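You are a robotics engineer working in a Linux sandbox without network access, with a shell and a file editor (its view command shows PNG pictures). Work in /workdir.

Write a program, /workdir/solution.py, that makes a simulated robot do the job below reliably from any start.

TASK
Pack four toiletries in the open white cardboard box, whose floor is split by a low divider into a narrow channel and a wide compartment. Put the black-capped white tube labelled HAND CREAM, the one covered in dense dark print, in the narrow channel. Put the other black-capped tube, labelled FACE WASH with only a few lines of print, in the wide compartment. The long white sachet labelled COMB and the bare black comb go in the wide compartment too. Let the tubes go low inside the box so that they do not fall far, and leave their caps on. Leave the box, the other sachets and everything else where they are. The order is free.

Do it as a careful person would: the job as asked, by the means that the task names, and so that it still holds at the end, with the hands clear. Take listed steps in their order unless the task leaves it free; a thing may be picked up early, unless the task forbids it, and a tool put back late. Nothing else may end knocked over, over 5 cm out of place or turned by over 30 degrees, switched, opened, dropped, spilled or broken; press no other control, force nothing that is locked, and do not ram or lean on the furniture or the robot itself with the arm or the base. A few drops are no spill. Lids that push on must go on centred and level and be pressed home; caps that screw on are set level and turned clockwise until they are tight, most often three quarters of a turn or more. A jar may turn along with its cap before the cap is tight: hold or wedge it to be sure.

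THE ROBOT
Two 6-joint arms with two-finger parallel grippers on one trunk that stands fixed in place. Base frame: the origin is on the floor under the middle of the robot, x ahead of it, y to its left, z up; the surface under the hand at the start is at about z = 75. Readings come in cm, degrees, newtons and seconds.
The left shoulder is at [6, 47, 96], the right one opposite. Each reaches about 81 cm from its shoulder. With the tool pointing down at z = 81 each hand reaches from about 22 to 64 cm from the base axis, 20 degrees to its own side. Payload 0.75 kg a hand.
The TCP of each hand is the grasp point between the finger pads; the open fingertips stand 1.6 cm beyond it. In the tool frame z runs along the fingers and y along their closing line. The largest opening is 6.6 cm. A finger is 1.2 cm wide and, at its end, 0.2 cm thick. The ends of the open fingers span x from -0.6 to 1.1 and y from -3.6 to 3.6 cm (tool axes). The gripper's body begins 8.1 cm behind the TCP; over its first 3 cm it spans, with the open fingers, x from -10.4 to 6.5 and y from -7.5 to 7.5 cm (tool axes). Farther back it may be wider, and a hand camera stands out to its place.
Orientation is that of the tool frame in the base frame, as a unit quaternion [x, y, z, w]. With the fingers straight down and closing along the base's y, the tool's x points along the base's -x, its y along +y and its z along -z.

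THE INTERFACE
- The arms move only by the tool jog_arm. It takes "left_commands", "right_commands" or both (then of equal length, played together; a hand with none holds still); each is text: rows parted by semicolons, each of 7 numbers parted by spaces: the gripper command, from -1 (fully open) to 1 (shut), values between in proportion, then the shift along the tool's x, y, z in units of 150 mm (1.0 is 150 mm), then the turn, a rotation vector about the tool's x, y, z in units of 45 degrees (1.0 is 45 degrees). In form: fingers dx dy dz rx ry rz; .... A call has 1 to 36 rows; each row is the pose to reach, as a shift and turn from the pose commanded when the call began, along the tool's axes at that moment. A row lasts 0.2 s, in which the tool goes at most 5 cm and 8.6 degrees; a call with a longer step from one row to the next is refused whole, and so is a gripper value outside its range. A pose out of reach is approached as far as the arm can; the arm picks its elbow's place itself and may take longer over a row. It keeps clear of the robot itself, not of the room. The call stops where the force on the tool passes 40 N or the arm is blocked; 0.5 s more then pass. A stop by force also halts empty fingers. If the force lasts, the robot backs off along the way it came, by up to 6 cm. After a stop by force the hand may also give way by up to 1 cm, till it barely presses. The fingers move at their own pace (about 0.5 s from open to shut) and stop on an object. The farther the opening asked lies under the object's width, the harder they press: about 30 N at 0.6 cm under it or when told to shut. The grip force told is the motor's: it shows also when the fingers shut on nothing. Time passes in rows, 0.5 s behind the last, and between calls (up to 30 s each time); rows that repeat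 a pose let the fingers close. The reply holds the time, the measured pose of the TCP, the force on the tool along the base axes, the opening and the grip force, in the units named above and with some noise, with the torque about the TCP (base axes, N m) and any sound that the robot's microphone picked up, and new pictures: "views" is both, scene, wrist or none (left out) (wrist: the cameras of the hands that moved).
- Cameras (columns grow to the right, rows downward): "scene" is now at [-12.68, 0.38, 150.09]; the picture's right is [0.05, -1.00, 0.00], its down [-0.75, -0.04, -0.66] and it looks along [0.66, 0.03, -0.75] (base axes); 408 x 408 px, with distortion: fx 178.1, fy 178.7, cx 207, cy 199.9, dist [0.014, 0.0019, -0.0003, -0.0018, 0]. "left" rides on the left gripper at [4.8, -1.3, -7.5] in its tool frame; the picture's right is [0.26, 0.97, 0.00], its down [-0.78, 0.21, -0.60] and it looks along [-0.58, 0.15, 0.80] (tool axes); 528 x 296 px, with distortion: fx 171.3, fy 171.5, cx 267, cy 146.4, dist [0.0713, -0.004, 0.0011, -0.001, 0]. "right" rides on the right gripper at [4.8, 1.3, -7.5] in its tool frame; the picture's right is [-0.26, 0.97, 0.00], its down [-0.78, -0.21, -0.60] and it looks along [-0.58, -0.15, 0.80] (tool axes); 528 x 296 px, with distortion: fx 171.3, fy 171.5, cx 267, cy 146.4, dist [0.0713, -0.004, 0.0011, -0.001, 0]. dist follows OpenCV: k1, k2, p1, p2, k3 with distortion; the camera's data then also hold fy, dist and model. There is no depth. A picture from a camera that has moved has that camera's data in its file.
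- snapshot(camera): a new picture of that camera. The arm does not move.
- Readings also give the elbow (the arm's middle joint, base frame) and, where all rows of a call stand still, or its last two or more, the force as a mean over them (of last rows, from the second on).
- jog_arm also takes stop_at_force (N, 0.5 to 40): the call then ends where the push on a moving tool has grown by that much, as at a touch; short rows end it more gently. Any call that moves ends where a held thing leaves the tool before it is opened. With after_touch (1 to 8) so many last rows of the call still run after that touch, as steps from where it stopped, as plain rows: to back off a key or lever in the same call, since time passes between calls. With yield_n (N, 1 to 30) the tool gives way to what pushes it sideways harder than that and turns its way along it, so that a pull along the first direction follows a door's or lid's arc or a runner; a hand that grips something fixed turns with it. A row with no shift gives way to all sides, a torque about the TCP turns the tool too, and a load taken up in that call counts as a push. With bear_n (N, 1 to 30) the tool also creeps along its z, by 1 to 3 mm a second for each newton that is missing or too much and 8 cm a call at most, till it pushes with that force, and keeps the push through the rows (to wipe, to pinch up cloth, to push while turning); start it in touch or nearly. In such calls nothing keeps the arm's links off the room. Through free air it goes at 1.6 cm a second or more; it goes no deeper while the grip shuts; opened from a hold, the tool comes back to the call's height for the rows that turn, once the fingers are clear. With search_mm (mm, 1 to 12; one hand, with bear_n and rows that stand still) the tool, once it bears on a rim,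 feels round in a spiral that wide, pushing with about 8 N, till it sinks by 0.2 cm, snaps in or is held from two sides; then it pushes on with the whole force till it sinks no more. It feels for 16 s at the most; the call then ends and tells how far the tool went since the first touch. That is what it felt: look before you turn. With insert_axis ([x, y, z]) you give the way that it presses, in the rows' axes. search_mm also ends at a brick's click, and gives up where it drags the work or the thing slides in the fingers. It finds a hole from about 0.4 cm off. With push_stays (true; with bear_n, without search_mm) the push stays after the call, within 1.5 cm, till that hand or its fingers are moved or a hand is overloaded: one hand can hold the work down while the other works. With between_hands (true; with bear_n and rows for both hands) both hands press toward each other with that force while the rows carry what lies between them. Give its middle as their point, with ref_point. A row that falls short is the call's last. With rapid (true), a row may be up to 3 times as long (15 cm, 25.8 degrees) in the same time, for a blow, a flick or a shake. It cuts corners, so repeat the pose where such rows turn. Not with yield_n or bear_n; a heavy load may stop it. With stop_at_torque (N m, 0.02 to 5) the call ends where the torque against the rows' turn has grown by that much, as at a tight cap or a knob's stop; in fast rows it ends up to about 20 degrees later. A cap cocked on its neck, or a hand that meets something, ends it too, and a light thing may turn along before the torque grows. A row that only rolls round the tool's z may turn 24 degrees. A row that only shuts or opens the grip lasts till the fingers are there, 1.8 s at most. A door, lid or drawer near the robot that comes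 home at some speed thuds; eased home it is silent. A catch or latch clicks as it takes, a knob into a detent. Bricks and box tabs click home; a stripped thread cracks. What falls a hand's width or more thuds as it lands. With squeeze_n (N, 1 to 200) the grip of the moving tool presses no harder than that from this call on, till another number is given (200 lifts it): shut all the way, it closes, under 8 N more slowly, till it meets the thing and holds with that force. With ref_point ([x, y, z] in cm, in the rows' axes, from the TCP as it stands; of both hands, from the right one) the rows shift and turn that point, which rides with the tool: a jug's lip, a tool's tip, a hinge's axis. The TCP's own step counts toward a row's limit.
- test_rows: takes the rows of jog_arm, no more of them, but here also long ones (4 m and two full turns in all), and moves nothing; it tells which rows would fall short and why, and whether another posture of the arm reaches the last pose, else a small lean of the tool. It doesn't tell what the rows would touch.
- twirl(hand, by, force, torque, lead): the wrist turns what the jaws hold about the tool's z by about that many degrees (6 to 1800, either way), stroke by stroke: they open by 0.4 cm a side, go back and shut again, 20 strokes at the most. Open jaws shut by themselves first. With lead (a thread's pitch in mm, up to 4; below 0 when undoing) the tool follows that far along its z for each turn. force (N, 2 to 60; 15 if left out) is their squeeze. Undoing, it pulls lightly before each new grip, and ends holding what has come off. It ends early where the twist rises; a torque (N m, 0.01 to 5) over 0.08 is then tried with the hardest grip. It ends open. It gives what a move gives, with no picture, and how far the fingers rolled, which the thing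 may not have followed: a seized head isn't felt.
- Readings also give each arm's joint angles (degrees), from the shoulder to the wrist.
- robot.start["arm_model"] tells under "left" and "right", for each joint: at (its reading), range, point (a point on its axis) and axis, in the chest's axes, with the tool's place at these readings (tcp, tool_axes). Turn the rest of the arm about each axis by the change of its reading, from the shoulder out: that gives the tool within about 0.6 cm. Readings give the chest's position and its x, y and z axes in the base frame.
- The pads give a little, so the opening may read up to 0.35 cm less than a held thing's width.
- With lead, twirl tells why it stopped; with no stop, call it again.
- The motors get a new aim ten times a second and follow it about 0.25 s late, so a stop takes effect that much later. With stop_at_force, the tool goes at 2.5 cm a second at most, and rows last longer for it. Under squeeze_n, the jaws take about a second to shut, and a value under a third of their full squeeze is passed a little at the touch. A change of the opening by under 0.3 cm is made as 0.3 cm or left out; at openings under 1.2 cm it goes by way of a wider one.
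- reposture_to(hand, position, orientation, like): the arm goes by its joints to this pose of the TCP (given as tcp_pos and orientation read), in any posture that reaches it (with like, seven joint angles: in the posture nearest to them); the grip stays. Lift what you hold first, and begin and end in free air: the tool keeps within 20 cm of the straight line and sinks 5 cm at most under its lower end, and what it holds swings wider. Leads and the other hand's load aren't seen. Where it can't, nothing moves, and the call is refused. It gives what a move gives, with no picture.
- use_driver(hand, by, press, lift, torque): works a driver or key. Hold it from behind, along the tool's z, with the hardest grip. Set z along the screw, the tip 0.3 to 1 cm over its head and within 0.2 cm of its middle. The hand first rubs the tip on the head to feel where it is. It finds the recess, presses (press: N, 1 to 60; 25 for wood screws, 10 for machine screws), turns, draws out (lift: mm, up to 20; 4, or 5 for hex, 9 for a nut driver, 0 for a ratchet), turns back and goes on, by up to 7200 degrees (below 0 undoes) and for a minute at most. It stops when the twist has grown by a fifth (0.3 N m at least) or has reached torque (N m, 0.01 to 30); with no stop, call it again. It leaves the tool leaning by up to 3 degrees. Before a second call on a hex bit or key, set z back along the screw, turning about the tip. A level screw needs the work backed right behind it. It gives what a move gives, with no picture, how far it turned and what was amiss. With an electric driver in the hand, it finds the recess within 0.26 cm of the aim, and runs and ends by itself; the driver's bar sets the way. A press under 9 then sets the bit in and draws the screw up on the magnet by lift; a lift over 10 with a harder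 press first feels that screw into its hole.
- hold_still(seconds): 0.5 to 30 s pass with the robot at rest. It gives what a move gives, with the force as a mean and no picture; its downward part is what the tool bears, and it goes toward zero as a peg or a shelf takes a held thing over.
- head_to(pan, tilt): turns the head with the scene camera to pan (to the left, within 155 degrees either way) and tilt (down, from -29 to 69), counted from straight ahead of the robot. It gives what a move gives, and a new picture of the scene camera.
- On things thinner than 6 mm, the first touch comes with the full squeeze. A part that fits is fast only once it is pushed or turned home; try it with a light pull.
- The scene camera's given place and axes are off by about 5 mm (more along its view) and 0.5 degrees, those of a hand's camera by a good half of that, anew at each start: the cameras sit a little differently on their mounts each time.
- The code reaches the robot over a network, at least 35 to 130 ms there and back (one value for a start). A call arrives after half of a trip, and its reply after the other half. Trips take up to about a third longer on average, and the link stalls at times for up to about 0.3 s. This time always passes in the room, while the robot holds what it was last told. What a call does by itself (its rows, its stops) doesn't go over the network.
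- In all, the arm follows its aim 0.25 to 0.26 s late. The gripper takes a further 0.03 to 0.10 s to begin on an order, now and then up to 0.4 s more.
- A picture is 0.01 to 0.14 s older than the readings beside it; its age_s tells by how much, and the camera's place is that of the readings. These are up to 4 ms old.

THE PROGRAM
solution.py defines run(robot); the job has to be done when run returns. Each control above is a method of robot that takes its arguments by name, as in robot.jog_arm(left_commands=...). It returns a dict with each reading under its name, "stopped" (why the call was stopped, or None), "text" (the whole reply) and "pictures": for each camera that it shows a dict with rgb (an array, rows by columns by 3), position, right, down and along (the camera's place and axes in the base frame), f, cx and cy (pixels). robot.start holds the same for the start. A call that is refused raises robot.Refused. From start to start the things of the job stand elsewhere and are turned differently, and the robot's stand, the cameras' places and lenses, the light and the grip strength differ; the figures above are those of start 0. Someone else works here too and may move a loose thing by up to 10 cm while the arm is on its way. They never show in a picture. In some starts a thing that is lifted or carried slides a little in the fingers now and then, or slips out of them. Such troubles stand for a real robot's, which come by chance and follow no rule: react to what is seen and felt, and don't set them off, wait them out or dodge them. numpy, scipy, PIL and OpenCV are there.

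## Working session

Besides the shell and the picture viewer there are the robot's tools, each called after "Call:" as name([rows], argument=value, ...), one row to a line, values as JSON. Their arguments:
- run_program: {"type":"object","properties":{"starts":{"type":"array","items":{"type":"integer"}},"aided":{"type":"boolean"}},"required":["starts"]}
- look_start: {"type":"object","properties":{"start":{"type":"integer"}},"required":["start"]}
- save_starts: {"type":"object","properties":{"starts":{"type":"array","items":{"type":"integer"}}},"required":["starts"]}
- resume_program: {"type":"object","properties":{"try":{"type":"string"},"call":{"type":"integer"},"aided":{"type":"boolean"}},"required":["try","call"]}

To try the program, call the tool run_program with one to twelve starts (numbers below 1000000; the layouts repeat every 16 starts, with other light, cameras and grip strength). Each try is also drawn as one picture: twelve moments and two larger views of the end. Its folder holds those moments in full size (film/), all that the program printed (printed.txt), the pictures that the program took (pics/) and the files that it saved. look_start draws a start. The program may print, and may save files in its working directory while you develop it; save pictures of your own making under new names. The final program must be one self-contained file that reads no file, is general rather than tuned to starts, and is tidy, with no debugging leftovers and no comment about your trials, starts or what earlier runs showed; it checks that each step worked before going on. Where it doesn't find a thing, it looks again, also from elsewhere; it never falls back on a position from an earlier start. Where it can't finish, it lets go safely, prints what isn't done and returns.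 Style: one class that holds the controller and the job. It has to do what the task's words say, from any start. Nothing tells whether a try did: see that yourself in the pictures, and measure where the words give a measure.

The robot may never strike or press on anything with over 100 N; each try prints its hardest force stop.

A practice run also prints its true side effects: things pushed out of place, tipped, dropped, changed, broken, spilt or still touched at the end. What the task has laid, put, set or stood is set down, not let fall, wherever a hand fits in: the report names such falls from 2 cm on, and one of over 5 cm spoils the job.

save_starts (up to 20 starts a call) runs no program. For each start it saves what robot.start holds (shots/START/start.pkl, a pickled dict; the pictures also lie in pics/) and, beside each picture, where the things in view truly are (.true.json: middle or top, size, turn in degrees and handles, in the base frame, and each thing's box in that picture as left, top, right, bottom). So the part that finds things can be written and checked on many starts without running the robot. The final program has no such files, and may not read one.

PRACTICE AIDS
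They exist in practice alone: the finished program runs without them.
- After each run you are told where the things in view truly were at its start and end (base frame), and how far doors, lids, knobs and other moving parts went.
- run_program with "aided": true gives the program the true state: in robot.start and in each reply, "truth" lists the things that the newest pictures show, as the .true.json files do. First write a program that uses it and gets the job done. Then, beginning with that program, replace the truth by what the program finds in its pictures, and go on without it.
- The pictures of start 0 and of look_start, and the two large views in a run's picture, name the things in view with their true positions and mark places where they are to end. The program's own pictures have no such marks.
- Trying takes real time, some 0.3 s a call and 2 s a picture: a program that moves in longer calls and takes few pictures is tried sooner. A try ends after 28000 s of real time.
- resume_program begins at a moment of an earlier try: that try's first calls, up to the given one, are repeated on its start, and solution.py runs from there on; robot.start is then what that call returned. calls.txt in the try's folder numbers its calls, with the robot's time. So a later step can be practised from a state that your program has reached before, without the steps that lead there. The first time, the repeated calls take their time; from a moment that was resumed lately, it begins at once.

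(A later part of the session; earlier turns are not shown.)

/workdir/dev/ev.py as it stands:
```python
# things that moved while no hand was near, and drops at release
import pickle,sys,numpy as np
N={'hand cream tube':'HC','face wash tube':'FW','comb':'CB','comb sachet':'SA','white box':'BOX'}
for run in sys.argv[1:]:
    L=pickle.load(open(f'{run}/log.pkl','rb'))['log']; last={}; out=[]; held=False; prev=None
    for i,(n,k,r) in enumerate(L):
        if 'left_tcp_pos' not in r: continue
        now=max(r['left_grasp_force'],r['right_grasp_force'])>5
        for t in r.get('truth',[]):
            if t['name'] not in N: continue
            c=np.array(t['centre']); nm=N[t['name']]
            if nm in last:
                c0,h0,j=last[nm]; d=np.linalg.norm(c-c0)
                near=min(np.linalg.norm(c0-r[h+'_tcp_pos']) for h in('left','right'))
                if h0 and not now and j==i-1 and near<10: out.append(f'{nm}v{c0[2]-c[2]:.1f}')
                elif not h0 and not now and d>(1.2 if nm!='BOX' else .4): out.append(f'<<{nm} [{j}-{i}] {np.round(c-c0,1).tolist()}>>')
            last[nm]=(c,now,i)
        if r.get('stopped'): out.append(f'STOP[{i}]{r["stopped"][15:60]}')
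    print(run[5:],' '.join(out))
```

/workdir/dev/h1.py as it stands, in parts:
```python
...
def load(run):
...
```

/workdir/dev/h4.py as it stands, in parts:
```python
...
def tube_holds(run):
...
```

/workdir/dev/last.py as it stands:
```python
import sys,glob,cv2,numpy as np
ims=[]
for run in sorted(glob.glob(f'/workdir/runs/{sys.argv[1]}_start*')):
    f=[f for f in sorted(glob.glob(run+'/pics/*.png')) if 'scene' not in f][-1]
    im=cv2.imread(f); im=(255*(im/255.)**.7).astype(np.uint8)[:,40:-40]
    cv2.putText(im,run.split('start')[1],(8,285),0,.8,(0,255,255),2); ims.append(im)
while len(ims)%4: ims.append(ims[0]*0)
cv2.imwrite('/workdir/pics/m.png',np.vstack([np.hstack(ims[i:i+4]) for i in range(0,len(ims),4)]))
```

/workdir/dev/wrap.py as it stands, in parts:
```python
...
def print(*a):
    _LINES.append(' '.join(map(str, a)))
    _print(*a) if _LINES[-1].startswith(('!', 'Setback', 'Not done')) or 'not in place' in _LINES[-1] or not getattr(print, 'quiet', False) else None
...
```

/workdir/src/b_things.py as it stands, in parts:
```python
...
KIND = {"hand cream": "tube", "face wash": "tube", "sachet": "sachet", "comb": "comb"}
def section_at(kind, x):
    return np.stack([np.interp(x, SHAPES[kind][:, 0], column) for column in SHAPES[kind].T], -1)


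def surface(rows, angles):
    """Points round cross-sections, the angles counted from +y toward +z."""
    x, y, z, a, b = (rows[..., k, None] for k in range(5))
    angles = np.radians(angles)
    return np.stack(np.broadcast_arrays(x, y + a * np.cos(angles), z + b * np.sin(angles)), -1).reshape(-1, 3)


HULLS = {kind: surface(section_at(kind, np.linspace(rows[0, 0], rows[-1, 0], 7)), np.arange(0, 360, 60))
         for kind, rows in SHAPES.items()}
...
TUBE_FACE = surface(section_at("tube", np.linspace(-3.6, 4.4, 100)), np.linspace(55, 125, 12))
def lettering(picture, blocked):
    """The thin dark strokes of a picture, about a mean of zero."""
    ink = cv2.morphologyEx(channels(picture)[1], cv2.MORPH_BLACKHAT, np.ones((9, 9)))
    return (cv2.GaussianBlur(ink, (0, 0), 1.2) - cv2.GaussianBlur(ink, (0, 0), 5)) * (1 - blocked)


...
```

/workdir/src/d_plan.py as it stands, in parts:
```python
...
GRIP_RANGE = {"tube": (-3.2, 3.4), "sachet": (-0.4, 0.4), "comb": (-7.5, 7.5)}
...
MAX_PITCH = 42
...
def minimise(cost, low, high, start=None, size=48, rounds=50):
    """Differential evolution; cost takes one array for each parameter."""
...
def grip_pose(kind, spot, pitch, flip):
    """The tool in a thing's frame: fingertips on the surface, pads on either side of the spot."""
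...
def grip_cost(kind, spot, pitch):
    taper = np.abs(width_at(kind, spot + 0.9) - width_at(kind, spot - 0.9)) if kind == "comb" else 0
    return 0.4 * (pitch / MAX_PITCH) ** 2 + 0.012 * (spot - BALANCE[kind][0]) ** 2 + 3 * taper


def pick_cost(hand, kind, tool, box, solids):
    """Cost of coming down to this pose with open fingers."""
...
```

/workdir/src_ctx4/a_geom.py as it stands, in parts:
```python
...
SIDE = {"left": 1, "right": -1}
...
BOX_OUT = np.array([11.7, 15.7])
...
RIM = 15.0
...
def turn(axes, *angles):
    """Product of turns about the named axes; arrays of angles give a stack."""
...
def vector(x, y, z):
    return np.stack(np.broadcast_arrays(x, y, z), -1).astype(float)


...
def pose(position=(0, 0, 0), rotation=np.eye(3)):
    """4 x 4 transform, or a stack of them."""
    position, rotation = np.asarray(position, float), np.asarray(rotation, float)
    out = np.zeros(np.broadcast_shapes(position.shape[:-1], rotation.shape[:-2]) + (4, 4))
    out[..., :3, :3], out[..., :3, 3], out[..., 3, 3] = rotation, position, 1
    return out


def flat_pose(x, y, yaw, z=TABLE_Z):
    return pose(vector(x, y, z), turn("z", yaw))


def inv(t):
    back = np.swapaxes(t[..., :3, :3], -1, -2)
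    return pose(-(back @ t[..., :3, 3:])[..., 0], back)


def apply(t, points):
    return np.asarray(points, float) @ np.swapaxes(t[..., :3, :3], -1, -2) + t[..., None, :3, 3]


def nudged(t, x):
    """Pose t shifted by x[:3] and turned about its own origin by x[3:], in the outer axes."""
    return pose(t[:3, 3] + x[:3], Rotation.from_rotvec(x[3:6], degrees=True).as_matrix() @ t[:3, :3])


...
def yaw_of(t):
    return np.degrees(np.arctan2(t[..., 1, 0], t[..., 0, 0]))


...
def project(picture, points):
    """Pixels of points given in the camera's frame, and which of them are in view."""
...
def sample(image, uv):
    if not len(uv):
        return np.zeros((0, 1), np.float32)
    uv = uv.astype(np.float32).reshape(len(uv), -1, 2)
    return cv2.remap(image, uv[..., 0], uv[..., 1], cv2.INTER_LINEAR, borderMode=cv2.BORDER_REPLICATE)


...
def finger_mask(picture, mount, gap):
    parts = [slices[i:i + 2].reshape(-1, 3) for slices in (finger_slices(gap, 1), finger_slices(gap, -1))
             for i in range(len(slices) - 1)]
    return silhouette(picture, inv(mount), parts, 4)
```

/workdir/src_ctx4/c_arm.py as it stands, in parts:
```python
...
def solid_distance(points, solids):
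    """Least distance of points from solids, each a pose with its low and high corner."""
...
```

Call:
run_program(starts=[48,49,50,51,52,53,54,57], aided=true)

```text
start 48: the program ran to its end; ended at 348 s after 145 calls; force stops 1, the hardest at 50 N; side effects: none; picture: runs/023_start48/film.png
truly, at the start (base frame, cm): hand cream tube middle [27.0, 20.0, 75.9], turned -90.0 degrees; narrow box compartment top [56.7, 14.9, 75.3], turned -93.0 degrees; face wash tube middle [37.0, 9.1, 75.9], turned -92.0 degrees; wide box compartment top [56.1, 1.8, 75.3], turned -93.0 degrees; comb sachet middle [32.0, -2.0, 75.5], turned 0.0 degrees; comb middle [36.9, -24.6, 75.2], turned -7.0 degrees; tube cap middle [21.8, 20.0, 76.3], turned -90.0 degrees; tube cap middle [42.2, 8.9, 76.3], turned -92.0 degrees; white box middle [56.3, 5.0, 82.5], turned -93.0 degrees
truly, at the end (base frame, cm): hand cream tube middle [53.8, 14.8, 76.3], turned -89.0 degrees; narrow box compartment top [56.5, 15.0, 75.3], turned -92.0 degrees; face wash tube middle [57.7, 0.3, 76.4], turned -154.0 degrees; wide box compartment top [56.0, 1.9, 75.3], turned -92.0 degrees; comb sachet middle [56.7, 5.7, 75.8]; comb middle [48.3, -8.6, 85.5], turned -11.0 degrees
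! faults {'face wash': 'moved', 'comb': 'drop'}
Setback: the comb slipped out.
Setback: no hand gets at the comb.
Setback: no hand gets at the comb.
Setback: no hand gets at the comb.
Setback: the face wash is not where it was.
Setback: no hand gets at the comb.
Setback: no hand gets at the comb.
Setback: no hand gets at the comb.
Setback: no hand gets at the comb.
Setback: no hand gets at the comb.
Setback: no hand gets at the comb.
Setback: no hand gets at the comb.
Setback: no hand gets at the comb.
Not done: the comb is not in its compartment.

start 49: the program ran to its end; ended at 204 s after 110 calls; force stops 0; side effects: none; picture: runs/023_start49/film.png
truly, at the start (base frame, cm): hand cream tube middle [27.0, 25.0, 75.9], turned -90.0 degrees; narrow box compartment top [56.7, 19.9, 75.3], turned -93.0 degrees; face wash tube middle [37.0, 14.1, 75.9], turned -92.0 degrees; comb sachet middle [32.0, 3.0, 75.5], turned 0.0 degrees; comb middle [33.1, -12.7, 75.2], turned 73.0 degrees; tube cap middle [42.2, 13.9, 76.3], turned -92.0 degrees; white box middle [56.2, 10.0, 82.5], turned -93.0 degrees
truly, at the end (base frame, cm): hand cream tube middle [55.4, 19.7, 76.3], turned -87.0 degrees; narrow box compartment top [56.6, 19.7, 75.3], turned -93.0 degrees; face wash tube middle [56.3, 4.8, 76.3], turned -128.0 degrees; wide box compartment top [56.0, 6.6, 75.3], turned -93.0 degrees; comb sachet middle [53.4, 10.0, 75.7]; comb middle [57.5, 11.8, 76.1], turned 88.0 degrees
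! faults {'comb': 'slide', 'sachet': 'moved'}
Setback: the sachet is not where it was.

start 50: the program ran to its end; ended at 297 s after 139 calls; force stops 0; side effects: none; picture: runs/023_start50/film.png
truly, at the start (base frame, cm): hand cream tube middle [32.0, 25.0, 75.9], turned -90.0 degrees; face wash tube middle [42.0, 14.1, 75.9], turned -92.0 degrees; comb sachet middle [37.0, 3.0, 75.5], turned 0.0 degrees; comb middle [49.1, -19.7, 75.2], turned 71.0 degrees; tube cap middle [26.8, 25.0, 76.3], turned -90.0 degrees; tube cap middle [47.2, 13.9, 76.3], turned -92.0 degrees
truly, at the end (base frame, cm): hand cream tube middle [59.9, 20.1, 76.3], turned -87.0 degrees; narrow box compartment top [61.5, 20.2, 75.3], turned -92.0 degrees; face wash tube middle [61.9, 6.6, 76.6], turned -154.0 degrees; wide box compartment top [61.0, 7.0, 75.3], turned -92.0 degrees; comb sachet middle [61.7, 11.2, 75.7]; comb middle [61.6, 12.4, 76.3], turned -90.0 degrees
! faults {'comb': 'moved', 'hand cream': 'box'}
Setback: the comb is not where it was.

start 51: the program ran to its end; ended at 621 s after 298 calls; force stops 10, the hardest at 40 N; side effects: none; picture: runs/023_start51/film.png
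truly, at the start (base frame, cm): hand cream tube middle [32.0, 15.0, 75.9], turned -90.0 degrees; face wash tube middle [42.0, 4.1, 75.9], turned -92.0 degrees; comb sachet middle [37.0, -7.0, 75.5], turned 0.0 degrees; comb middle [44.4, -28.0, 75.2], turned -113.0 degrees; tube cap middle [26.8, 15.0, 76.3], turned -90.0 degrees; tube cap middle [47.2, 3.9, 76.3], turned -92.0 degrees
truly, at the end (base frame, cm): comb sachet middle [65.8, -7.5, 77.5]; comb middle [62.7, -3.6, 75.6], turned -80.0 degrees
! faults {'face wash': 'drop', 'sachet': 'drop'}
Setback: the sachet slipped out.
Setback: the sachet is nowhere to be seen.
Setback: no hand gets at the sachet.
Setback: no hand gets at the sachet.
Setback: the face wash slipped out.
Setback: no hand gets at the sachet.
Setback: no hand gets at the sachet.
Setback: the left arm does not get on.
Setback: the sachet is not where it was.

start 52: the program ran to its end; ended at 265 s after 137 calls; force stops 0; side effects: none; picture: runs/023_start52/film.png
truly, at the start (base frame, cm): hand cream tube middle [27.0, 25.0, 75.9], turned -90.0 degrees; face wash tube middle [37.0, 14.1, 75.9], turned -92.0 degrees; wide box compartment top [56.1, 6.8, 75.3], turned -93.0 degrees; comb sachet middle [32.0, 3.0, 75.5], turned 0.0 degrees; comb middle [31.6, -20.7, 75.2], turned 69.0 degrees; tube cap middle [21.8, 25.0, 76.3], turned -90.0 degrees; tube cap middle [42.2, 13.9, 76.3], turned -92.0 degrees; white box middle [56.3, 10.0, 82.5], turned -93.0 degrees
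truly, at the end (base frame, cm): hand cream tube middle [53.3, 19.9, 76.3], turned -87.0 degrees; narrow box compartment top [56.6, 19.8, 75.3], turned -92.0 degrees; face wash tube middle [56.4, 8.7, 76.8], turned 81.0 degrees; wide box compartment top [56.0, 6.6, 75.3], turned -92.0 degrees; comb sachet middle [57.0, 9.3, 75.7]; comb middle [56.4, 1.2, 75.6], turned 89.0 degrees; tube cap middle [48.2, 19.5, 76.7], turned -87.0 degrees
! faults {'hand cream': 'moved', 'face wash': 'drop'}
Setback: the hand cream is not where it was.
Setback: the face wash slipped out.

start 53: the program ran to its end; ended at 429 s after 177 calls; force stops 0; side effects: none; picture: runs/023_start53/film.png
truly, at the start (base frame, cm): hand cream tube middle [32.0, 20.0, 75.9], turned -90.0 degrees; face wash tube middle [42.0, 9.1, 75.9], turned -92.0 degrees; comb sachet middle [37.0, -2.0, 75.5], turned 0.0 degrees; comb middle [38.7, -24.7, 75.2], turned -54.0 degrees; tube cap middle [26.8, 20.0, 76.3], turned -90.0 degrees; tube cap middle [47.2, 8.9, 76.3], turned -92.0 degrees
truly, at the end (base frame, cm): hand cream tube middle [57.7, 14.9, 76.3], turned -86.0 degrees; narrow box compartment top [59.6, 15.0, 75.3], turned -90.0 degrees; face wash tube middle [58.3, 3.3, 76.6], turned 112.0 degrees; wide box compartment top [59.6, 1.8, 75.3], turned -90.0 degrees; comb sachet middle [60.9, 1.5, 75.8]; comb middle [53.9, 6.9, 82.7], turned -90.0 degrees
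! faults {'sachet': 'slide', 'comb': 'drop'}
Setback: the comb slipped out.
Setback: no hand gets at the comb.
Setback: no hand gets at the comb.
Setback: no hand gets at the comb.
Setback: no hand gets at the comb.
Setback: no hand gets at the comb.
Setback: no hand gets at the comb.
Setback: no hand gets at the comb.
Setback: no hand gets at the comb.
Setback: no hand gets at the comb.
Setback: no hand gets at the comb.
Setback: no hand gets at the comb.
Not done: the comb is not in its compartment.

start 54: the program ran to its end; ended at 339 s after 167 calls; force stops 0; side effects: none; picture: runs/023_start54/film.png
truly, at the start (base frame, cm): hand cream tube middle [27.0, 10.0, 75.9], turned -90.0 degrees; face wash tube middle [37.0, -0.9, 75.9], turned -92.0 degrees; wide box compartment top [56.1, -8.2, 75.3], turned -93.0 degrees; comb sachet middle [32.0, -12.0, 75.5], turned 0.0 degrees; comb middle [41.4, -27.5, 75.2], turned 108.0 degrees; tube cap middle [21.8, 10.0, 76.3], turned -90.0 degrees; tube cap middle [42.2, -1.1, 76.3], turned -92.0 degrees; white box middle [56.2, -5.0, 82.5], turned -93.0 degrees
truly, at the end (base frame, cm): hand cream tube middle [54.8, 5.4, 76.3], turned -96.0 degrees; face wash tube middle [56.5, -6.7, 76.3], turned -67.0 degrees; comb sachet middle [54.9, -12.4, 75.9]; comb middle [56.7, -2.5, 75.6], turned 88.0 degrees
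! faults {'face wash': 'slide', 'hand cream': 'drop'}
Setback: the hand cream slipped out.
Setback: no hand gets at the hand cream.

start 57: the program ran to its end; ended at 250 s after 130 calls; force stops 0; side effects: none; picture: runs/023_start57/film.png
truly, at the start (base frame, cm): hand cream tube middle [27.0, 15.0, 75.9], turned -90.0 degrees; face wash tube middle [37.0, 4.1, 75.9], turned -92.0 degrees; comb sachet middle [32.0, -7.0, 75.5], turned 0.0 degrees; comb middle [39.0, -29.4, 75.2], turned 29.0 degrees; tube cap middle [21.8, 15.0, 76.3], turned -90.0 degrees; tube cap middle [42.2, 3.9, 76.3], turned -92.0 degrees; white box middle [56.2, 0.0, 82.5], turned -93.0 degrees
truly, at the end (base frame, cm): face wash tube middle [55.7, -2.4, 76.3], turned -59.0 degrees; comb sachet middle [56.2, -7.9, 75.7]; comb middle [56.5, 2.1, 75.6], turned 87.0 degrees
! faults {'hand cream': 'drop', 'face wash': 'slide'}
Setback: the hand cream slipped out.
```

```bash
cd /workdir && python3 dev/last.py 023; for s in 48 51 53 54; do echo "== $s"; grep -E 'FAULT|Setback|^(hand cream|face wash|sachet|comb) (left|right)|^slide' runs/023_start$s/notes.txt | cut -c1-110 | head -24; done; grep -hE 'FAULT|^slide' runs/023_start{49,50,52,57}/notes.txt; python3 dev/ev.py runs/023_start*
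```

```text
== 48
hand cream left 2.71 [ 3.4 10.9  0. ] [ -2.1  10.1   1.  -21.8  20.3   0. ]
sachet left 1.14 [ 0.  26.9  1. ] [  0.6  -0.2 179.4   0.5   6.5   0.2]
comb right 2.0 [ 1.6 26.   0. ] [ 0.  -1.5  2.1 -2.1 28.6  0. ]
FAULT drop comb at 77 [50.7 -9.7 99.7]
Setback: the comb slipped out.
comb right 89.81 [-1.7 22.6  0. ] [ 1.2 -1.8  3.2  0.6 29.9  0. ]
Setback: no hand gets at the comb.
comb right 90.58 [-1.5 23.1  0. ] [ 1.2 -1.7  0.8  1.  30.   0. ]
Setback: no hand gets at the comb.
comb right 90.22 [-1.8 23.8  0. ] [ 1.7 -2.6 33.3 -5.8  3.3  0.1]
Setback: no hand gets at the comb.
FAULT moved face wash [ 0.2 -3.9  0.   0.   0.  -6.2]
face wash left 0.71 [ 1.7 40.4  1. ] [  3.5  -2.9 116.7  -6.7 -16.9   0. ]
Setback: the face wash is not where it was.
face wash left 0.55 [ 0.2 42.   1. ] [  1.7  -3.8 120.3  -4.7  -7.2   0. ]
slide 0.33 0.46 [-0.3  0.5 -2.5]
comb right 100.29 [ 1.1 25.7  1. ] [  1.2  -4.6 173.2  -0.4 -14.7   0. ]
Setback: no hand gets at the comb.
comb right 101.21 [ 1.4 26.7  1. ] [  0.9  -1.1 180.6  -8.3 -30.    0.7]
Setback: no hand gets at the comb.
comb right 100.82 [ 1.9 28.3  1. ] [  1.   -1.6 180.6 -12.4 -29.8   0.2]
Setback: no hand gets at the comb.
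comb right 101.3 [ 2.1 27.4  1. ] [  0.9  -1.7 176.8 -13.3 -29.9   0.1]
Setback: no hand gets at the comb.
== 51
hand cream left 7.16 [3.4 0.2 0. ] [ -0.4   9.9  -0.5 -51.5  17.1   0. ]
sachet right 2.81 [ 0.1 28.5  0. ] [ 0.5 -2.1 10.9 -2.4 21.6  0. ]
FAULT drop sachet at 53 [ 43.1  -6.3 100.8]
Setback: the sachet slipped out.
Setback: the sachet is nowhere to be seen.
sachet left 50.15 [-0.4 30.2  1. ] [  0.3   0.4 176.5   1.2  30.    1.7]
Setback: no hand gets at the sachet.
sachet left 34.85 [ 0.4 31.6  0. ] [  0.1   0.3  -4.3   1.3 -30.    1.6]
Setback: no hand gets at the sachet.
comb right 2.86 [ 0.9 28.6  0. ] [-0.2 -2.  10.6 -2.4 24.5  0.2]
face wash right 1.35 [ 1.7 33.2  1. ] [  2.9  -3.2 252.3  -3.7  23.    0.1]
slide 0.37 0.63 [ 0.2  1.  41.7]
FAULT drop face wash at 158 [38.7  0.8 97.9]
Setback: the face wash slipped out.
face wash right 1.35 [-1.4 25.2  1. ] [ -1.8  -2.8 210.9   7.1 -13.2   0. ]
sachet left 22.65 [ 0.1 26.1  1. ] [  0.8   0.2 175.1   6.6  29.4   1.2]
Setback: no hand gets at the sachet.
sachet left 22.83 [ 0.3 24.6  1. ] [  0.8  -0.5 168.7  10.8  30.    0.4]
Setback: no hand gets at the sachet.
sachet left 21.86 [ 0.4 32.6  1. ] [  0.9   0.1 173.2  -0.4  29.    2. ]
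Setback: the left arm does not get on.
sachet left 19.47 [ 0.3 31.9  1. ] [  0.9   0.2 173.7   0.2  30.    2. ]
Setback: the sachet is not where it was.
sachet right 3.38 [ 0.2 38.2  0. ] [ 1.2 -5.7  0.3  0.2  6.3  0.1]
== 53
hand cream left 3.26 [ 3.4 13.3  0. ] [ -2.3  10.1   1.  -21.6  19.    0. ]
sachet left 1.94 [-0.3 27.3  1. ] [  0.9  -0.4 179.9   1.   18.9   0.2]
FAULT slide sachet at 48 [ 37.8  -1.4 101.4]
comb right 8.37 [ 3.1 15.9  0. ] [ -0.9  -2.    8.  -27.4  25.1   0. ]
FAULT drop comb at 96 [55.8  7.2 97.4]
Setback: the comb slipped out.
comb right 110.07 [-7.4 37.8  0. ] [-0.7 -5.6 18.4 26.5 18.5  1.2]
Setback: no hand gets at the comb.
comb right 123.0 [-4.  41.7  0. ] [  5.   -3.3  55.7   4.8 -25.    1.6]
Setback: no hand gets at the comb.
comb right 110.62 [-7.4 37.   0. ] [ 0.2 -8.1  3.2 27.9 17.5  0.6]
Setback: no hand gets at the comb.
face wash left 1.06 [ 2.9 -2.1  0. ] [ -2.8  -1.5  33.9 -12.  -29.7   0. ]
comb right 113.53 [-6.5 41.5  0. ] [-0.2 -7.  -0.2 33.2 27.6  0.8]
Setback: no hand gets at the comb.
comb right 129.06 [ 2.8 41.7  1. ] [  2.5  -0.9 208.5   1.7 -16.1   0.9]
Setback: no hand gets at the comb.
comb right 119.66 [ 7.5 40.9  1. ] [  0.2  -4.6 198.1 -24.6 -18.8   1.7]
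Setback: no hand gets at the comb.
comb right 128.24 [ 3.3 42.   1. ] [  2.5  -1.1 210.2  -0.  -13.2   0.4]
Setback: no hand gets at the comb.
comb right 99.13 [-1.7 38.7  0. ] [  1.5  -5.  -15.4  13.6  29.7   1.3]
Setback: no hand gets at the comb.
comb right 105.47 [-6.3 35.   0. ] [-1.3 -6.   9.1 25.6 17.4  1.7]
== 54
hand cream right 4.84 [ 2.8 19.1  0. ] [  1.   10.1  -0.1 -20.8  30.3   0.6]
FAULT drop hand cream at 47 [48.8  3.5 98.8]
Setback: the hand cream slipped out.
hand cream left 46.85 [ 3.1 30.3  0. ] [ -2.5   9.9   0.9 -15.6  12.9   2. ]
Setback: no hand gets at the hand cream.
hand cream right 5.59 [-3.2 13.5  1. ] [ -0.6  10.1 181.   23.6 -32.6   0. ]
sachet right 0.4 [ 0.3 19.5  0. ] [-0.5 -6.5 -0.  -0.2 -0.2  0.1]
comb right 0.98 [ 0.9 19.1  1. ] [  0.6   2.1 179.6  -0.1 -16.7   0.3]
face wash right -0.05 [-0.3 28.2  1. ] [  0.6  -1.8 200.1  -2.7  -0.2   0. ]
FAULT slide face wash at 153 [42.7 -3.7 97. ]
FAULT moved sachet [-5.1 -2.1  0.   0.   0.   8.3]
FAULT slide comb at 71 [53.4 11.  97. ]
FAULT box hand cream [-6.   3.3  0.   0.  -0.   4.7]
FAULT moved comb [-4.8 -1.6  0.   0.   0.   4.8]
FAULT moved hand cream [ 7.2  6.6  0.   0.   0.  21.9]
FAULT drop face wash at 121 [45.7 11.8 97.8]
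FAULT drop hand cream at 22 [30.6 14.6 94.8]
FAULT slide face wash at 115 [52.  -3.7 96.9]
023_start48 HCv2.8 BOXv0.0 SAv0.1 BOXv0.0 STOP[71]1 (right hand): the force on the tool passed  CBv12.1 CBv0.0 FWv0.1 SAv0.0 BOXv0.0
023_start49 HCv1.8 HCv0.0 SAv0.1 BOXv0.0 CBv0.0 HCv0.0 SAv0.0 CBv0.3 BOXv0.0 FWv0.1 SAv0.0 CBv0.0 BOXv0.0
023_start50 HCv2.0 BOXv0.0 SAv0.3 BOXv0.0 CBv0.0 HCv0.0 SAv0.0 CBv0.1 BOXv0.0 FWv0.0 SAv0.0 CBv0.0 BOXv0.0
023_start51 HCv4.3 SAv23.6 CBv0.6 BOXv0.0 FWv20.8 FWv0.3 CBv0.0 BOXv0.0 <<CB [205-206] [1.0, -0.8, 0.0]>> <<BOX [205-206] [0.9, -0.8, -0.1]>> STOP[211]6 (left hand): the force on the tool passed i STOP[214]7 (left hand): the force on the tool passed i STOP[217]12 (left hand): the force on the tool passed  STOP[220]11 (left hand): the force on the tool passed  STOP[223]12 (left hand): the force on the tool passed  STOP[226]13 (left hand): the force on the tool passed  STOP[229]12 (left hand): the force on the tool passed  STOP[232]14 (left hand): the force on the tool passed  STOP[235]13 (left hand): the force on the tool passed  STOP[238]14 (left hand): the force on the tool passed  SAv0.4 <<SA [258-259] [-4.1, -0.6, 0.1]>> <<HC [197-264] [1.3, -1.3, -0.3]>> <<FW [204-264] [1.7, -1.4, 0.0]>> SAv1.1 CBv0.0 BOXv0.0
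023_start52 HCv2.1 SAv0.5 BOXv0.0 CBv0.0 SAv0.0 CBv0.5 BOXv0.0 FWv19.9
023_start53 HCv1.9 SAv0.0 SAv0.2 BOXv0.0 CBv0.0 CBv12.6 HCv0.0 FWv2.4 SAv0.3 CBv-0.1 BOXv0.0
023_start54 HCv0.0 FWv0.0 HCv21.2 HCv0.0 FWv0.0 HCv2.4 BOXv0.0 SAv0.2 BOXv0.0 HCv0.0 SAv0.0 CBv0.5 BOXv0.0 FWv0.1 FWv0.1 SAv0.0 CBv0.0 BOXv0.0
023_start57 HCv18.0 HCv2.8 BOXv0.0 SAv-5.9 <<SA [70-71] [23.4, -1.6, 10.7]>> <<SA [72-73] [1.2, 1.6, -9.9]>> <<SA [74-75] [0.1, 0.2, -5.5]>> HCv0.0 SAv0.0 CBv0.7 BOXv0.0 FWv-0.1 FWv0.2 SAv0.0 CBv0.0 BOXv0.0
```

View /workdir/pics/m.png

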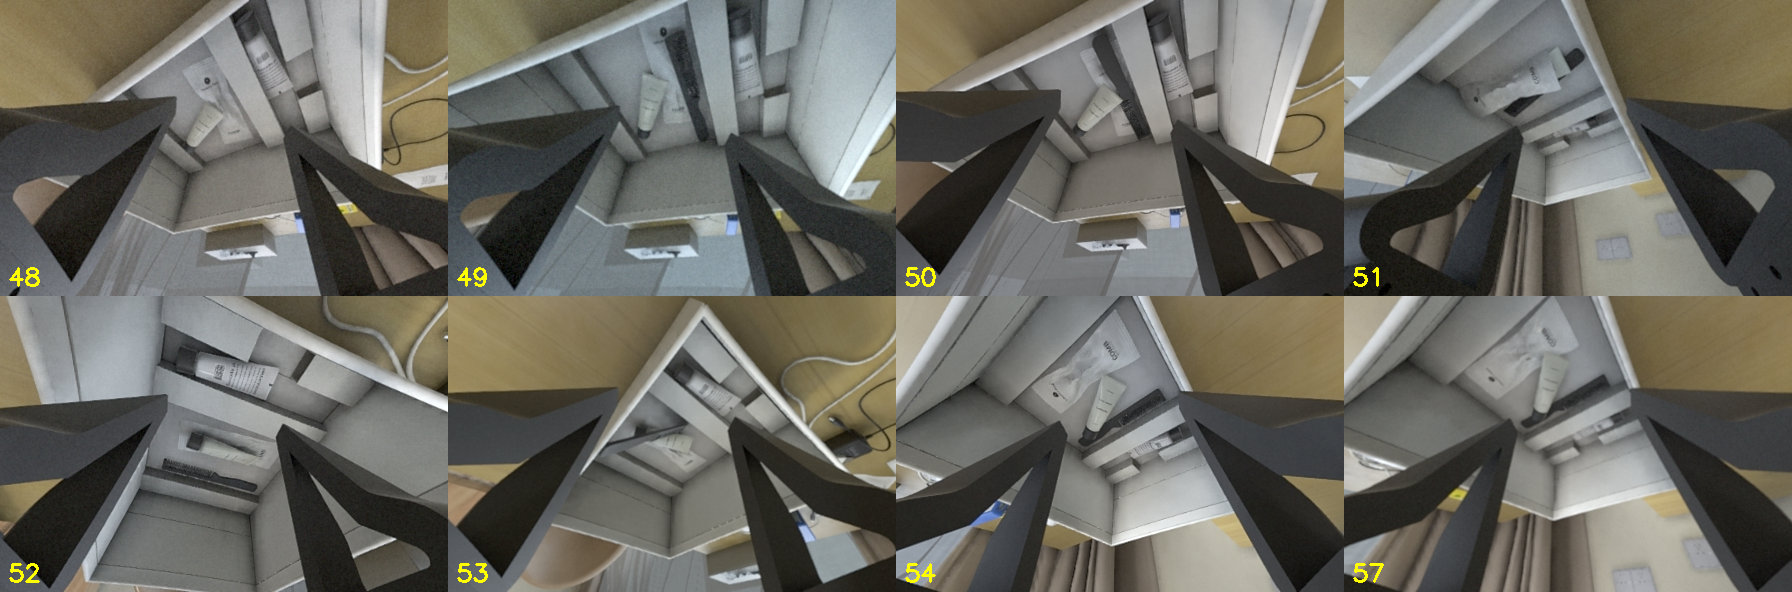

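```bash
cd /workdir && cat > dev/mv.py <<'EOF'
import pickle,sys,numpy as np
mine={'hand cream tube','face wash tube','comb','comb sachet','tube cap'}
names=set()
for run in sys.argv[1:]:
    L=pickle.load(open(f'{run}/log.pkl','rb'))['log']; last={}; out=[]
    for i,(n,k,r) in enumerate(L):
        T=r.get('truth',[]); cnt={}
        for t in T: cnt[t['name']]=cnt.get(t['name'],0)+1
        for t in T:
            nm=t['name']; names.add(nm)
            if nm in mine or cnt[nm]>1 or 'centre' not in t: continue
            c=np.array(t['centre'])
            if nm in last and np.linalg.norm(c-last[nm][0])>.6: out.append(f'{nm}[{last[nm][1]}-{i}]{np.round(c-last[nm][0],1).tolist()}')
            last[nm]=(c,i)
    if out: print(run[5:],out[:6])
print(names)
EOF
python3 dev/mv.py runs/018* runs/021* runs/023*; grep -E 'relay|face wash|FAULT' runs/023_start53/notes.txt | cut -c1-150 | tail -22
```

```text
018_start11 ['battery pack[6-26][15.0, -0.1, 1.8]']
023_start50 ['battery pack[127-128][-15.0, 0.1, -1.8]', 'battery pack[129-130][15.0, -0.1, 1.8]']
023_start51 ['white box[205-206][0.9, -0.8, -0.1]']
023_start53 ['white box[135-136][-1.2, -0.3, 0.0]']
{'wide box compartment', 'toner bottle', 'comb sachet', 'hand cream tube', 'thick USB cable', 'long USB cable USB-C plug', 'shower cap sachet', 'bluish dental kit sachet', 'battery charging lead', 'cotton bud sachet', 'tube cap', 'camera base', 'battery pack', 'narrow box compartment', 'battery charger', 'plain dental kit sachet', 'large USB charger', 'face wash tube', 'thick USB cable USB-A plug', 'battery output lead', 'battery charger cord', 'white box', 'short USB cable', 'long USB cable', 'battery charger plug', 'long crested dental kit sachet', 'comb', 'face towel pack'}
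  [114] fit left face wash sup 0.38 n 99 at [43.19  9.3  75.9 ] 2.9 moved 1.54 6.2 err [1.19 0.2  0.  ] tilt 86 
face wash left 1.06 [ 2.9 -2.1  0. ] [ -2.8  -1.5  33.9 -12.  -29.7   0. ]
  [116] fit left face wash sup 0.97 n 59 at [42.    9.35 75.9 ] 177.4 moved 0.33 0.1 err [-0.    0.25  0.  ] tilt 86 
  [118] fit left face wash sup 0.95 n 58 at [41.98  9.35 75.91] 177.4 moved 0.05 0.0 err [-0.02  0.25  0.01] tilt 86 
  [122] fit left face wash sup 0.35 n 35 at [42.09  9.55 75.87] 176.2 moved 0.18 1.9 err [-0.11  0.35 -0.03] tilt 86 hand [ 0.2 -0.   0.   0.2  0.1  1
face wash cost 0.82 [ -2.8  -1.3  33.8 -12.1 -30.    0. ]
face wash cost 0.83 [ -2.8  -1.3  33.8 -12.2 -30.    0. ]
face wash cost 0.83 [ -2.8  -1.3  33.8 -12.2 -30.    0. ]
  [138] fit left face wash sup 0.84 n 55 at [57.96  3.52 76.79] 21.4 moved 0.83 10.4 err [-0.34  0.22  0.19] tilt 85 
  [140] fit left face wash sup 0.62 n 97 at [57.98  3.75 76.81] 23.7 moved 0.18 3.0 err [-0.32  0.45  0.21] tilt 85 
relay right left 1.9761668718105823 100.77672241459005 [-6.  31.6  0. ] [38.30918644  5.5626331 ] 61.30632664423217
relay right left 2.0142005542772723 105.70180983905978 [ 5.8 31.7  1. ] [33.97047861  5.49371899] -86.20117718391494
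relay right left 2.0145021030298196 105.7080333151174 [ 5.8 31.7  1. ] [31.98698135  5.50088667] -62.00420551050635
relay right left 2.013889185051748 105.29761289752825 [ 5.8 31.7  1. ] [35.35930703  5.45457201] -71.43791928262915
  [150] fit left face wash sup 0.60 n 99 at [58.8   3.64 76.79] 24.4 moved 0.70 2.3 err [0.5  0.34 0.19] tilt 85 
unseen ['sachet', 'face wash']
sightings scene face wash [[0.39, 65.8, 40.3, 150.0], [0.38, 60.4, 37.0, 320.0], [0.3, 61.6, 49.9, 110.0]]
relay right left 1.867537214333544 91.5524575175578 [-1.8 37.7  0. ] [34.91355422  5.15684445] 22.81985644594361
relay right left 1.7072309668074594 92.17638549257452 [-1.8 37.7  0. ] [34.81444868  5.28002153] 30.129909832560028
relay right left 1.7386387387893283 92.24477693101693 [-1.8 37.6  0. ] [35.61598713  5.39661558] 5.272676817698239
relay right left 1.7303796846374997 91.14693088306215 [-1.8 37.6  0. ] [36.19667314  5.18500797] 32.82824136438565
  [175] fit left face wash sup 0.72 n 99 at [57.86  3.37 76.94] 27.6 moved 1.45 2.9 err [-0.44  0.07  0.34] tilt 85 
```

```bash
cd /workdir && cat > dev/p3.py <<'EOF'
# a thing moved by up to 10 cm: how often is there no grip
import sys,glob
exec(''.join(open(f).read() for f in sorted(glob.glob('/workdir/src/*.py'))))
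np.set_printoptions(precision=1,suppress=True,linewidth=200)
def solid(n,T): return (T,HULLS[KIND[n]].min(0),HULLS[KIND[n]].max(0))
rng=np.random.default_rng(int(sys.argv[1])); res={}
for trial in range(int(sys.argv[2])):
    bx,by=[(56,5),(56,10),(56,10),(61,10),(61,0),(61,5),(56,-5),(56,0),(66,15),(61,15)][rng.integers(10)]
    box=flat_pose(bx,by,-3); B=(box,np.r_[-BOX_OUT,0],np.r_[BOX_OUT,RIM])
    P={'hand cream':flat_pose(bx-29.2,by+15,0),'sachet':flat_pose(bx-24.2,by-7,90),'comb':flat_pose(bx+rng.uniform(-26,-12),by+rng.uniform(-31,-26),rng.uniform(-180,180)),'face wash':flat_pose(bx-19.2,by+4.1,178)}
    n=list(P)[trial%4]; k=KIND[n]
    for m in list(P)[:trial%4]: del P[m]
    me0=P.pop(n); sol=[solid(a,v) for a,v in P.items()]
    while 1:
        a,l=rng.uniform(0,6.28),rng.uniform(3,10); me=nudged(me0,np.array([l*np.cos(a),l*np.sin(a),0,0,0,rng.uniform(-30,30)]))
        pts=apply(me,HULLS[k])
        if pts[:,0].min()>18.5 and solid_distance(pts,sol+[B])>.7: break
    best=min(minimise(lambda s,p:pick_cost(h,k,me@grip_pose(k,s,p,f),box,sol)+grip_cost(k,s,p),(GRIP_RANGE[k][0],-MAX_PITCH),(GRIP_RANGE[k][1],MAX_PITCH),rounds=12)[0] for h in SIDE for f in (0,1))
    res.setdefault(n,[]).append(best)
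    if best>6: print(n,'%.1f'%best,'in box frame',(inv(box)@me)[:2,3],'yaw %.0f'%yaw_of(me),'x %.1f'%me[0,3],'wall %.1f'%solid_distance(pts,[B]))
print({n:(len(v),int((np.array(v)>6).sum())) for n,v in res.items()})
EOF
(OMP_NUM_THREADS=1 python3 dev/p3.py 1 80 > /tmp/a.txt & OMP_NUM_THREADS=1 python3 dev/p3.py 2 80 > /tmp/b.txt; wait); cat /tmp/a.txt /tmp/b.txt
```

```text
sachet 18.6 in box frame [-17.  -11.8] yaw 102 x 38.4 wall 1.3
comb 106.5 in box frame [ -3.4 -25.2] yaw 129 x 61.3 wall 1.9
{'hand cream': (20, 0), 'sachet': (20, 1), 'comb': (20, 1), 'face wash': (20, 0)}
sachet 18.6 in box frame [-16. -11.] yaw 94 x 39.4 wall 0.9
sachet 6.7 in box frame [-31.4  -9.5] yaw 90 x 24.1 wall 9.0
sachet 6.7 in box frame [-31.6  -6.3] yaw 93 x 24.1 wall 9.0
{'hand cream': (20, 0), 'sachet': (20, 3), 'comb': (20, 0), 'face wash': (20, 0)}
```

```bash
cd /workdir && grep -h '^slide' runs/023_start*/notes.txt; grep -B4 -A3 '^slide' runs/023_start51/notes.txt | cut -c1-150;  grep -B2 -A3 '^slide' runs/023_start48/notes.txt | cut -c1-150; cat > dev/h5.py <<'EOF'
exec(open('dev/h4.py').read().split("if __name__=='__main__':\n  for run")[0])
rows=[]
for a in sys.argv[1:]:
    run,k=a.split(':'); nm,g,ps=list(tube_holds('runs/'+run))[int(k)]
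    held=inv(grip_pose('tube',*g)); row=[]
    for p in ps[:4]:
        im=(255*(p['rgb'][:,:,::-1]/255.)**.7).astype(np.uint8)
        st=np.clip(128+lettering(p,finger_mask(p,p['mount'],p['gap']))*1500,0,255).astype(np.uint8); st=cv2.cvtColor(st,cv2.COLOR_GRAY2BGR)
        uv,seen=project(p,apply(inv(p['mount'])@held,TUBE_FACE)); cv2.polylines(st,[cv2.convexHull(np.rint(uv[seen]).astype(np.int32))],True,(0,0,255))
        row.append(cv2.resize(np.vstack([im[10:190,170:390],st[10:190,170:390]]),None,fx=2,fy=1.5))
    while len(row)<4: row.append(row[0]*0)
    rows.append(np.hstack(row))
cv2.imwrite('pics/m.png',np.vstack(rows))
EOF
python3 dev/h5.py 023_start51:1 023_start48:-1
```

```text
slide 0.33 0.46 [-0.3  0.5 -2.5]
slide 0.37 0.63 [ 0.2  1.  41.7]
  [152] settle 2 calls, goal [40.2  4.2 78.3] miss [ 0.06 -0.07 -0.03  0.05 -0.13  0.14] F [-10.5, -24.1, 4.4] gap 5.41 0.1
down [ 0.02 -0.14  0.07  0.25 -0.25  0.14]
gap 2.94 3.352724033654384 [ 0.03 -0.22  0.04 -0.17 -0.23  0.38]
  [155] fit right face wash sup 0.35 n 59 at [42.3   4.15 75.89] 179.6 moved 0.20 1.7 err [ 0.2   0.05 -0.01] tilt 86 hand [ 0.   0.1  0.  -0.9  0.1 -
slide 0.37 0.63 [ 0.2  1.  41.7]
face wash cost 2.39 [  4.1  -2.1 227.2 -27.   13.1   0. ]
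FAULT drop face wash at 158 [38.7  0.8 97.9]
Setback: the face wash slipped out.
  [109] fit left face wash sup 0.35 n 58 at [37.52  8.14 75.94] 177.6 moved 0.42 2.5 err [ 0.32 -0.96  0.04] tilt 86 hand [-0.3 -0.3  0.1  1.8  0.3 -1
face wash cost 0.08 [  1.8  -3.6 121.4  -4.6  -7.8   0. ]
slide 0.33 0.46 [-0.3  0.5 -2.5]
  [113] fit left box sup 0.96 n 47 at [56.61  3.84 82.5 ] -3.0 moved 0.12 0.2 err [ 0.51 -1.26 -0.  ] tilt 0 
face wash cost 0.07 [  1.8  -3.6 121.5  -4.6  -7.7   0. ]
  [113] settle 0 calls, goal [56.9  1.2 92.4] miss [-0.47  0.35  1.16  0.62  1.14  0.42] F [-20.4, 15.8, -2.0] gap 2.81 24.5
```

View /workdir/pics/m.png

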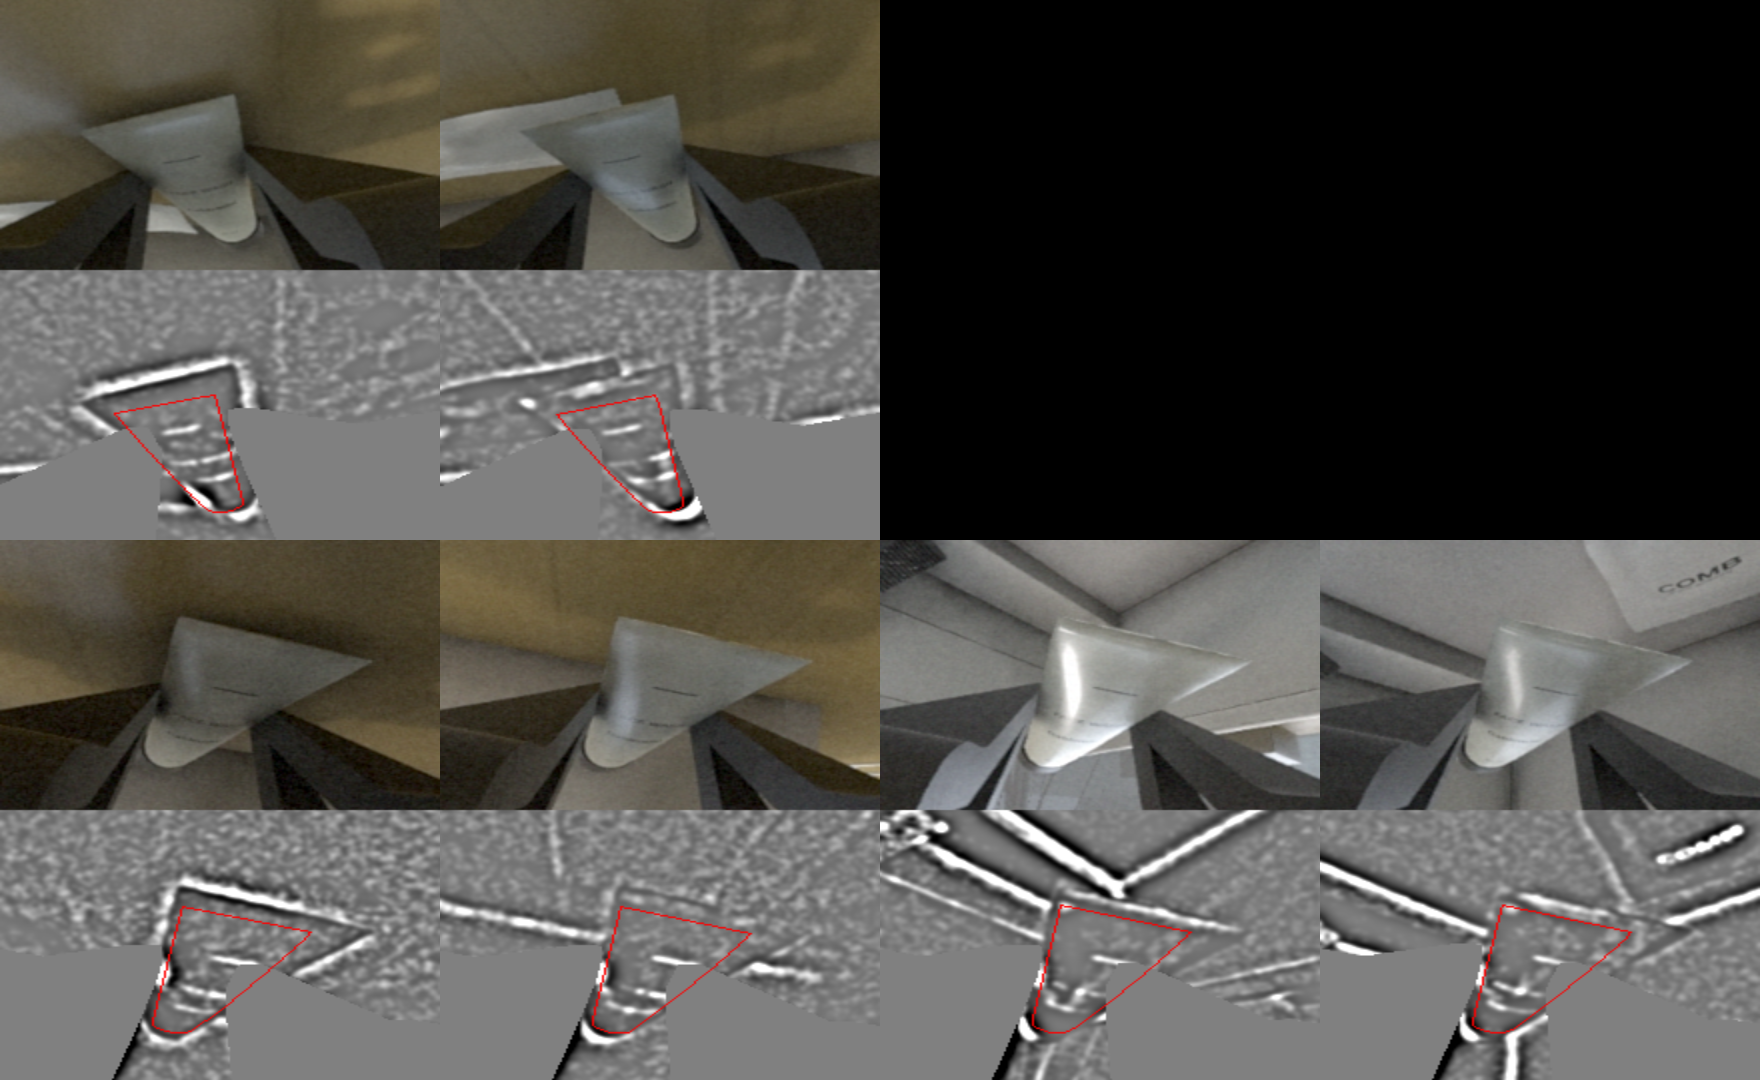

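```bash
cd /workdir && cat > dev/h6.py <<'EOF'
exec(open('dev/h4.py').read().split("if __name__=='__main__':\n  for run")[0])
H=[h for run in sorted(glob.glob('runs/022_*')+glob.glob('runs/023_*')) for h in tube_holds(run) if len(h[2])>1]
def variant(ang,x0,clip,area):
    F=surface(section_at("tube", np.linspace(x0, 4.4, 100)), np.linspace(90-ang, 90+ang, 8))
    def pat(p,st,T):
        P=apply(T,F); uv,seen=project(p,P); v=sample(st,uv).reshape(seen.shape)*seen
        if area: v=v/np.maximum(np.linalg.norm(P,axis=-1),2)**area
        return v/(np.linalg.norm(v,axis=-1,keepdims=True)+1e-6)
    R={'hand cream':[],'face wash':[]}
    for nm,g,ps in H:
        held=inv(grip_pose('tube',*g)); st=[np.tanh(lettering(p,finger_mask(p,p['mount'],p['gap']))/clip) for p in ps[:4]]
        ref=pat(ps[0],st[0],inv(ps[0]['mount'])@held)
        for p,s in zip(ps[1:],st[1:]):
            if p['gap']<1: continue
            like=lambda x,z,w: pat(p,s,inv(p['mount'])@pose(vector(x,0,z),turn('y',w))@held)@ref
            far=-minimise(lambda x,z,w:-like(x,z,w)+(np.abs(w)<15),(-2,-.5,-60),(2,1.5,60),size=60,rounds=14)[0]
            R[nm].append((like(0,0,0),far))
    for nm,v in R.items():
        v=np.array(v); print(ang,x0,clip,area,nm,len(v),'same: min %.2f p10 %.2f med %.2f'%(v[:,0].min(),*np.percentile(v[:,0],[10,50])),'| false: max %.2f, gain max %.2f'%(v[:,1].max(),(v[:,1]-v[:,0]).max()),flush=True)
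for a in eval(sys.argv[1]): variant(*a)
EOF
(OMP_NUM_THREADS=1 python3 dev/h6.py "[(35,-3.6,9,0),(22,-3.2,9,0),(22,-3.2,.04,0)]" > /tmp/a.txt & OMP_NUM_THREADS=1 python3 dev/h6.py "[(22,-3.2,.04,1),(16,-3,.06,1),(28,-3.2,.03,1)]" > /tmp/b.txt; wait); cat /tmp/a.txt /tmp/b.txt
```

```text
35 -3.6 9 0 hand cream 55 same: min 0.67 p10 0.73 med 0.87 | false: max 0.53, gain max -0.20
35 -3.6 9 0 face wash 59 same: min 0.37 p10 0.58 med 0.78 | false: max 0.82, gain max 0.31
22 -3.2 9 0 hand cream 55 same: min 0.66 p10 0.76 med 0.88 | false: max 0.57, gain max -0.23
22 -3.2 9 0 face wash 59 same: min 0.40 p10 0.61 med 0.82 | false: max 0.77, gain max 0.03
22 -3.2 0.04 0 hand cream 55 same: min 0.59 p10 0.73 med 0.87 | false: max 0.57, gain max -0.12
22 -3.2 0.04 0 face wash 59 same: min 0.50 p10 0.63 med 0.79 | false: max 0.82, gain max -0.04
22 -3.2 0.04 1 hand cream 55 same: min 0.57 p10 0.72 med 0.87 | false: max 0.54, gain max -0.13
22 -3.2 0.04 1 face wash 59 same: min 0.44 p10 0.60 med 0.81 | false: max 0.73, gain max -0.05
16 -3 0.06 1 hand cream 55 same: min 0.61 p10 0.72 med 0.88 | false: max 0.56, gain max -0.07
16 -3 0.06 1 face wash 59 same: min 0.33 p10 0.61 med 0.81 | false: max 0.80, gain max -0.00
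28 -3.2 0.03 1 hand cream 55 same: min 0.51 p10 0.70 med 0.84 | false: max 0.53, gain max -0.11
28 -3.2 0.03 1 face wash 59 same: min 0.46 p10 0.60 med 0.78 | false: max 0.77, gain max -0.05
```

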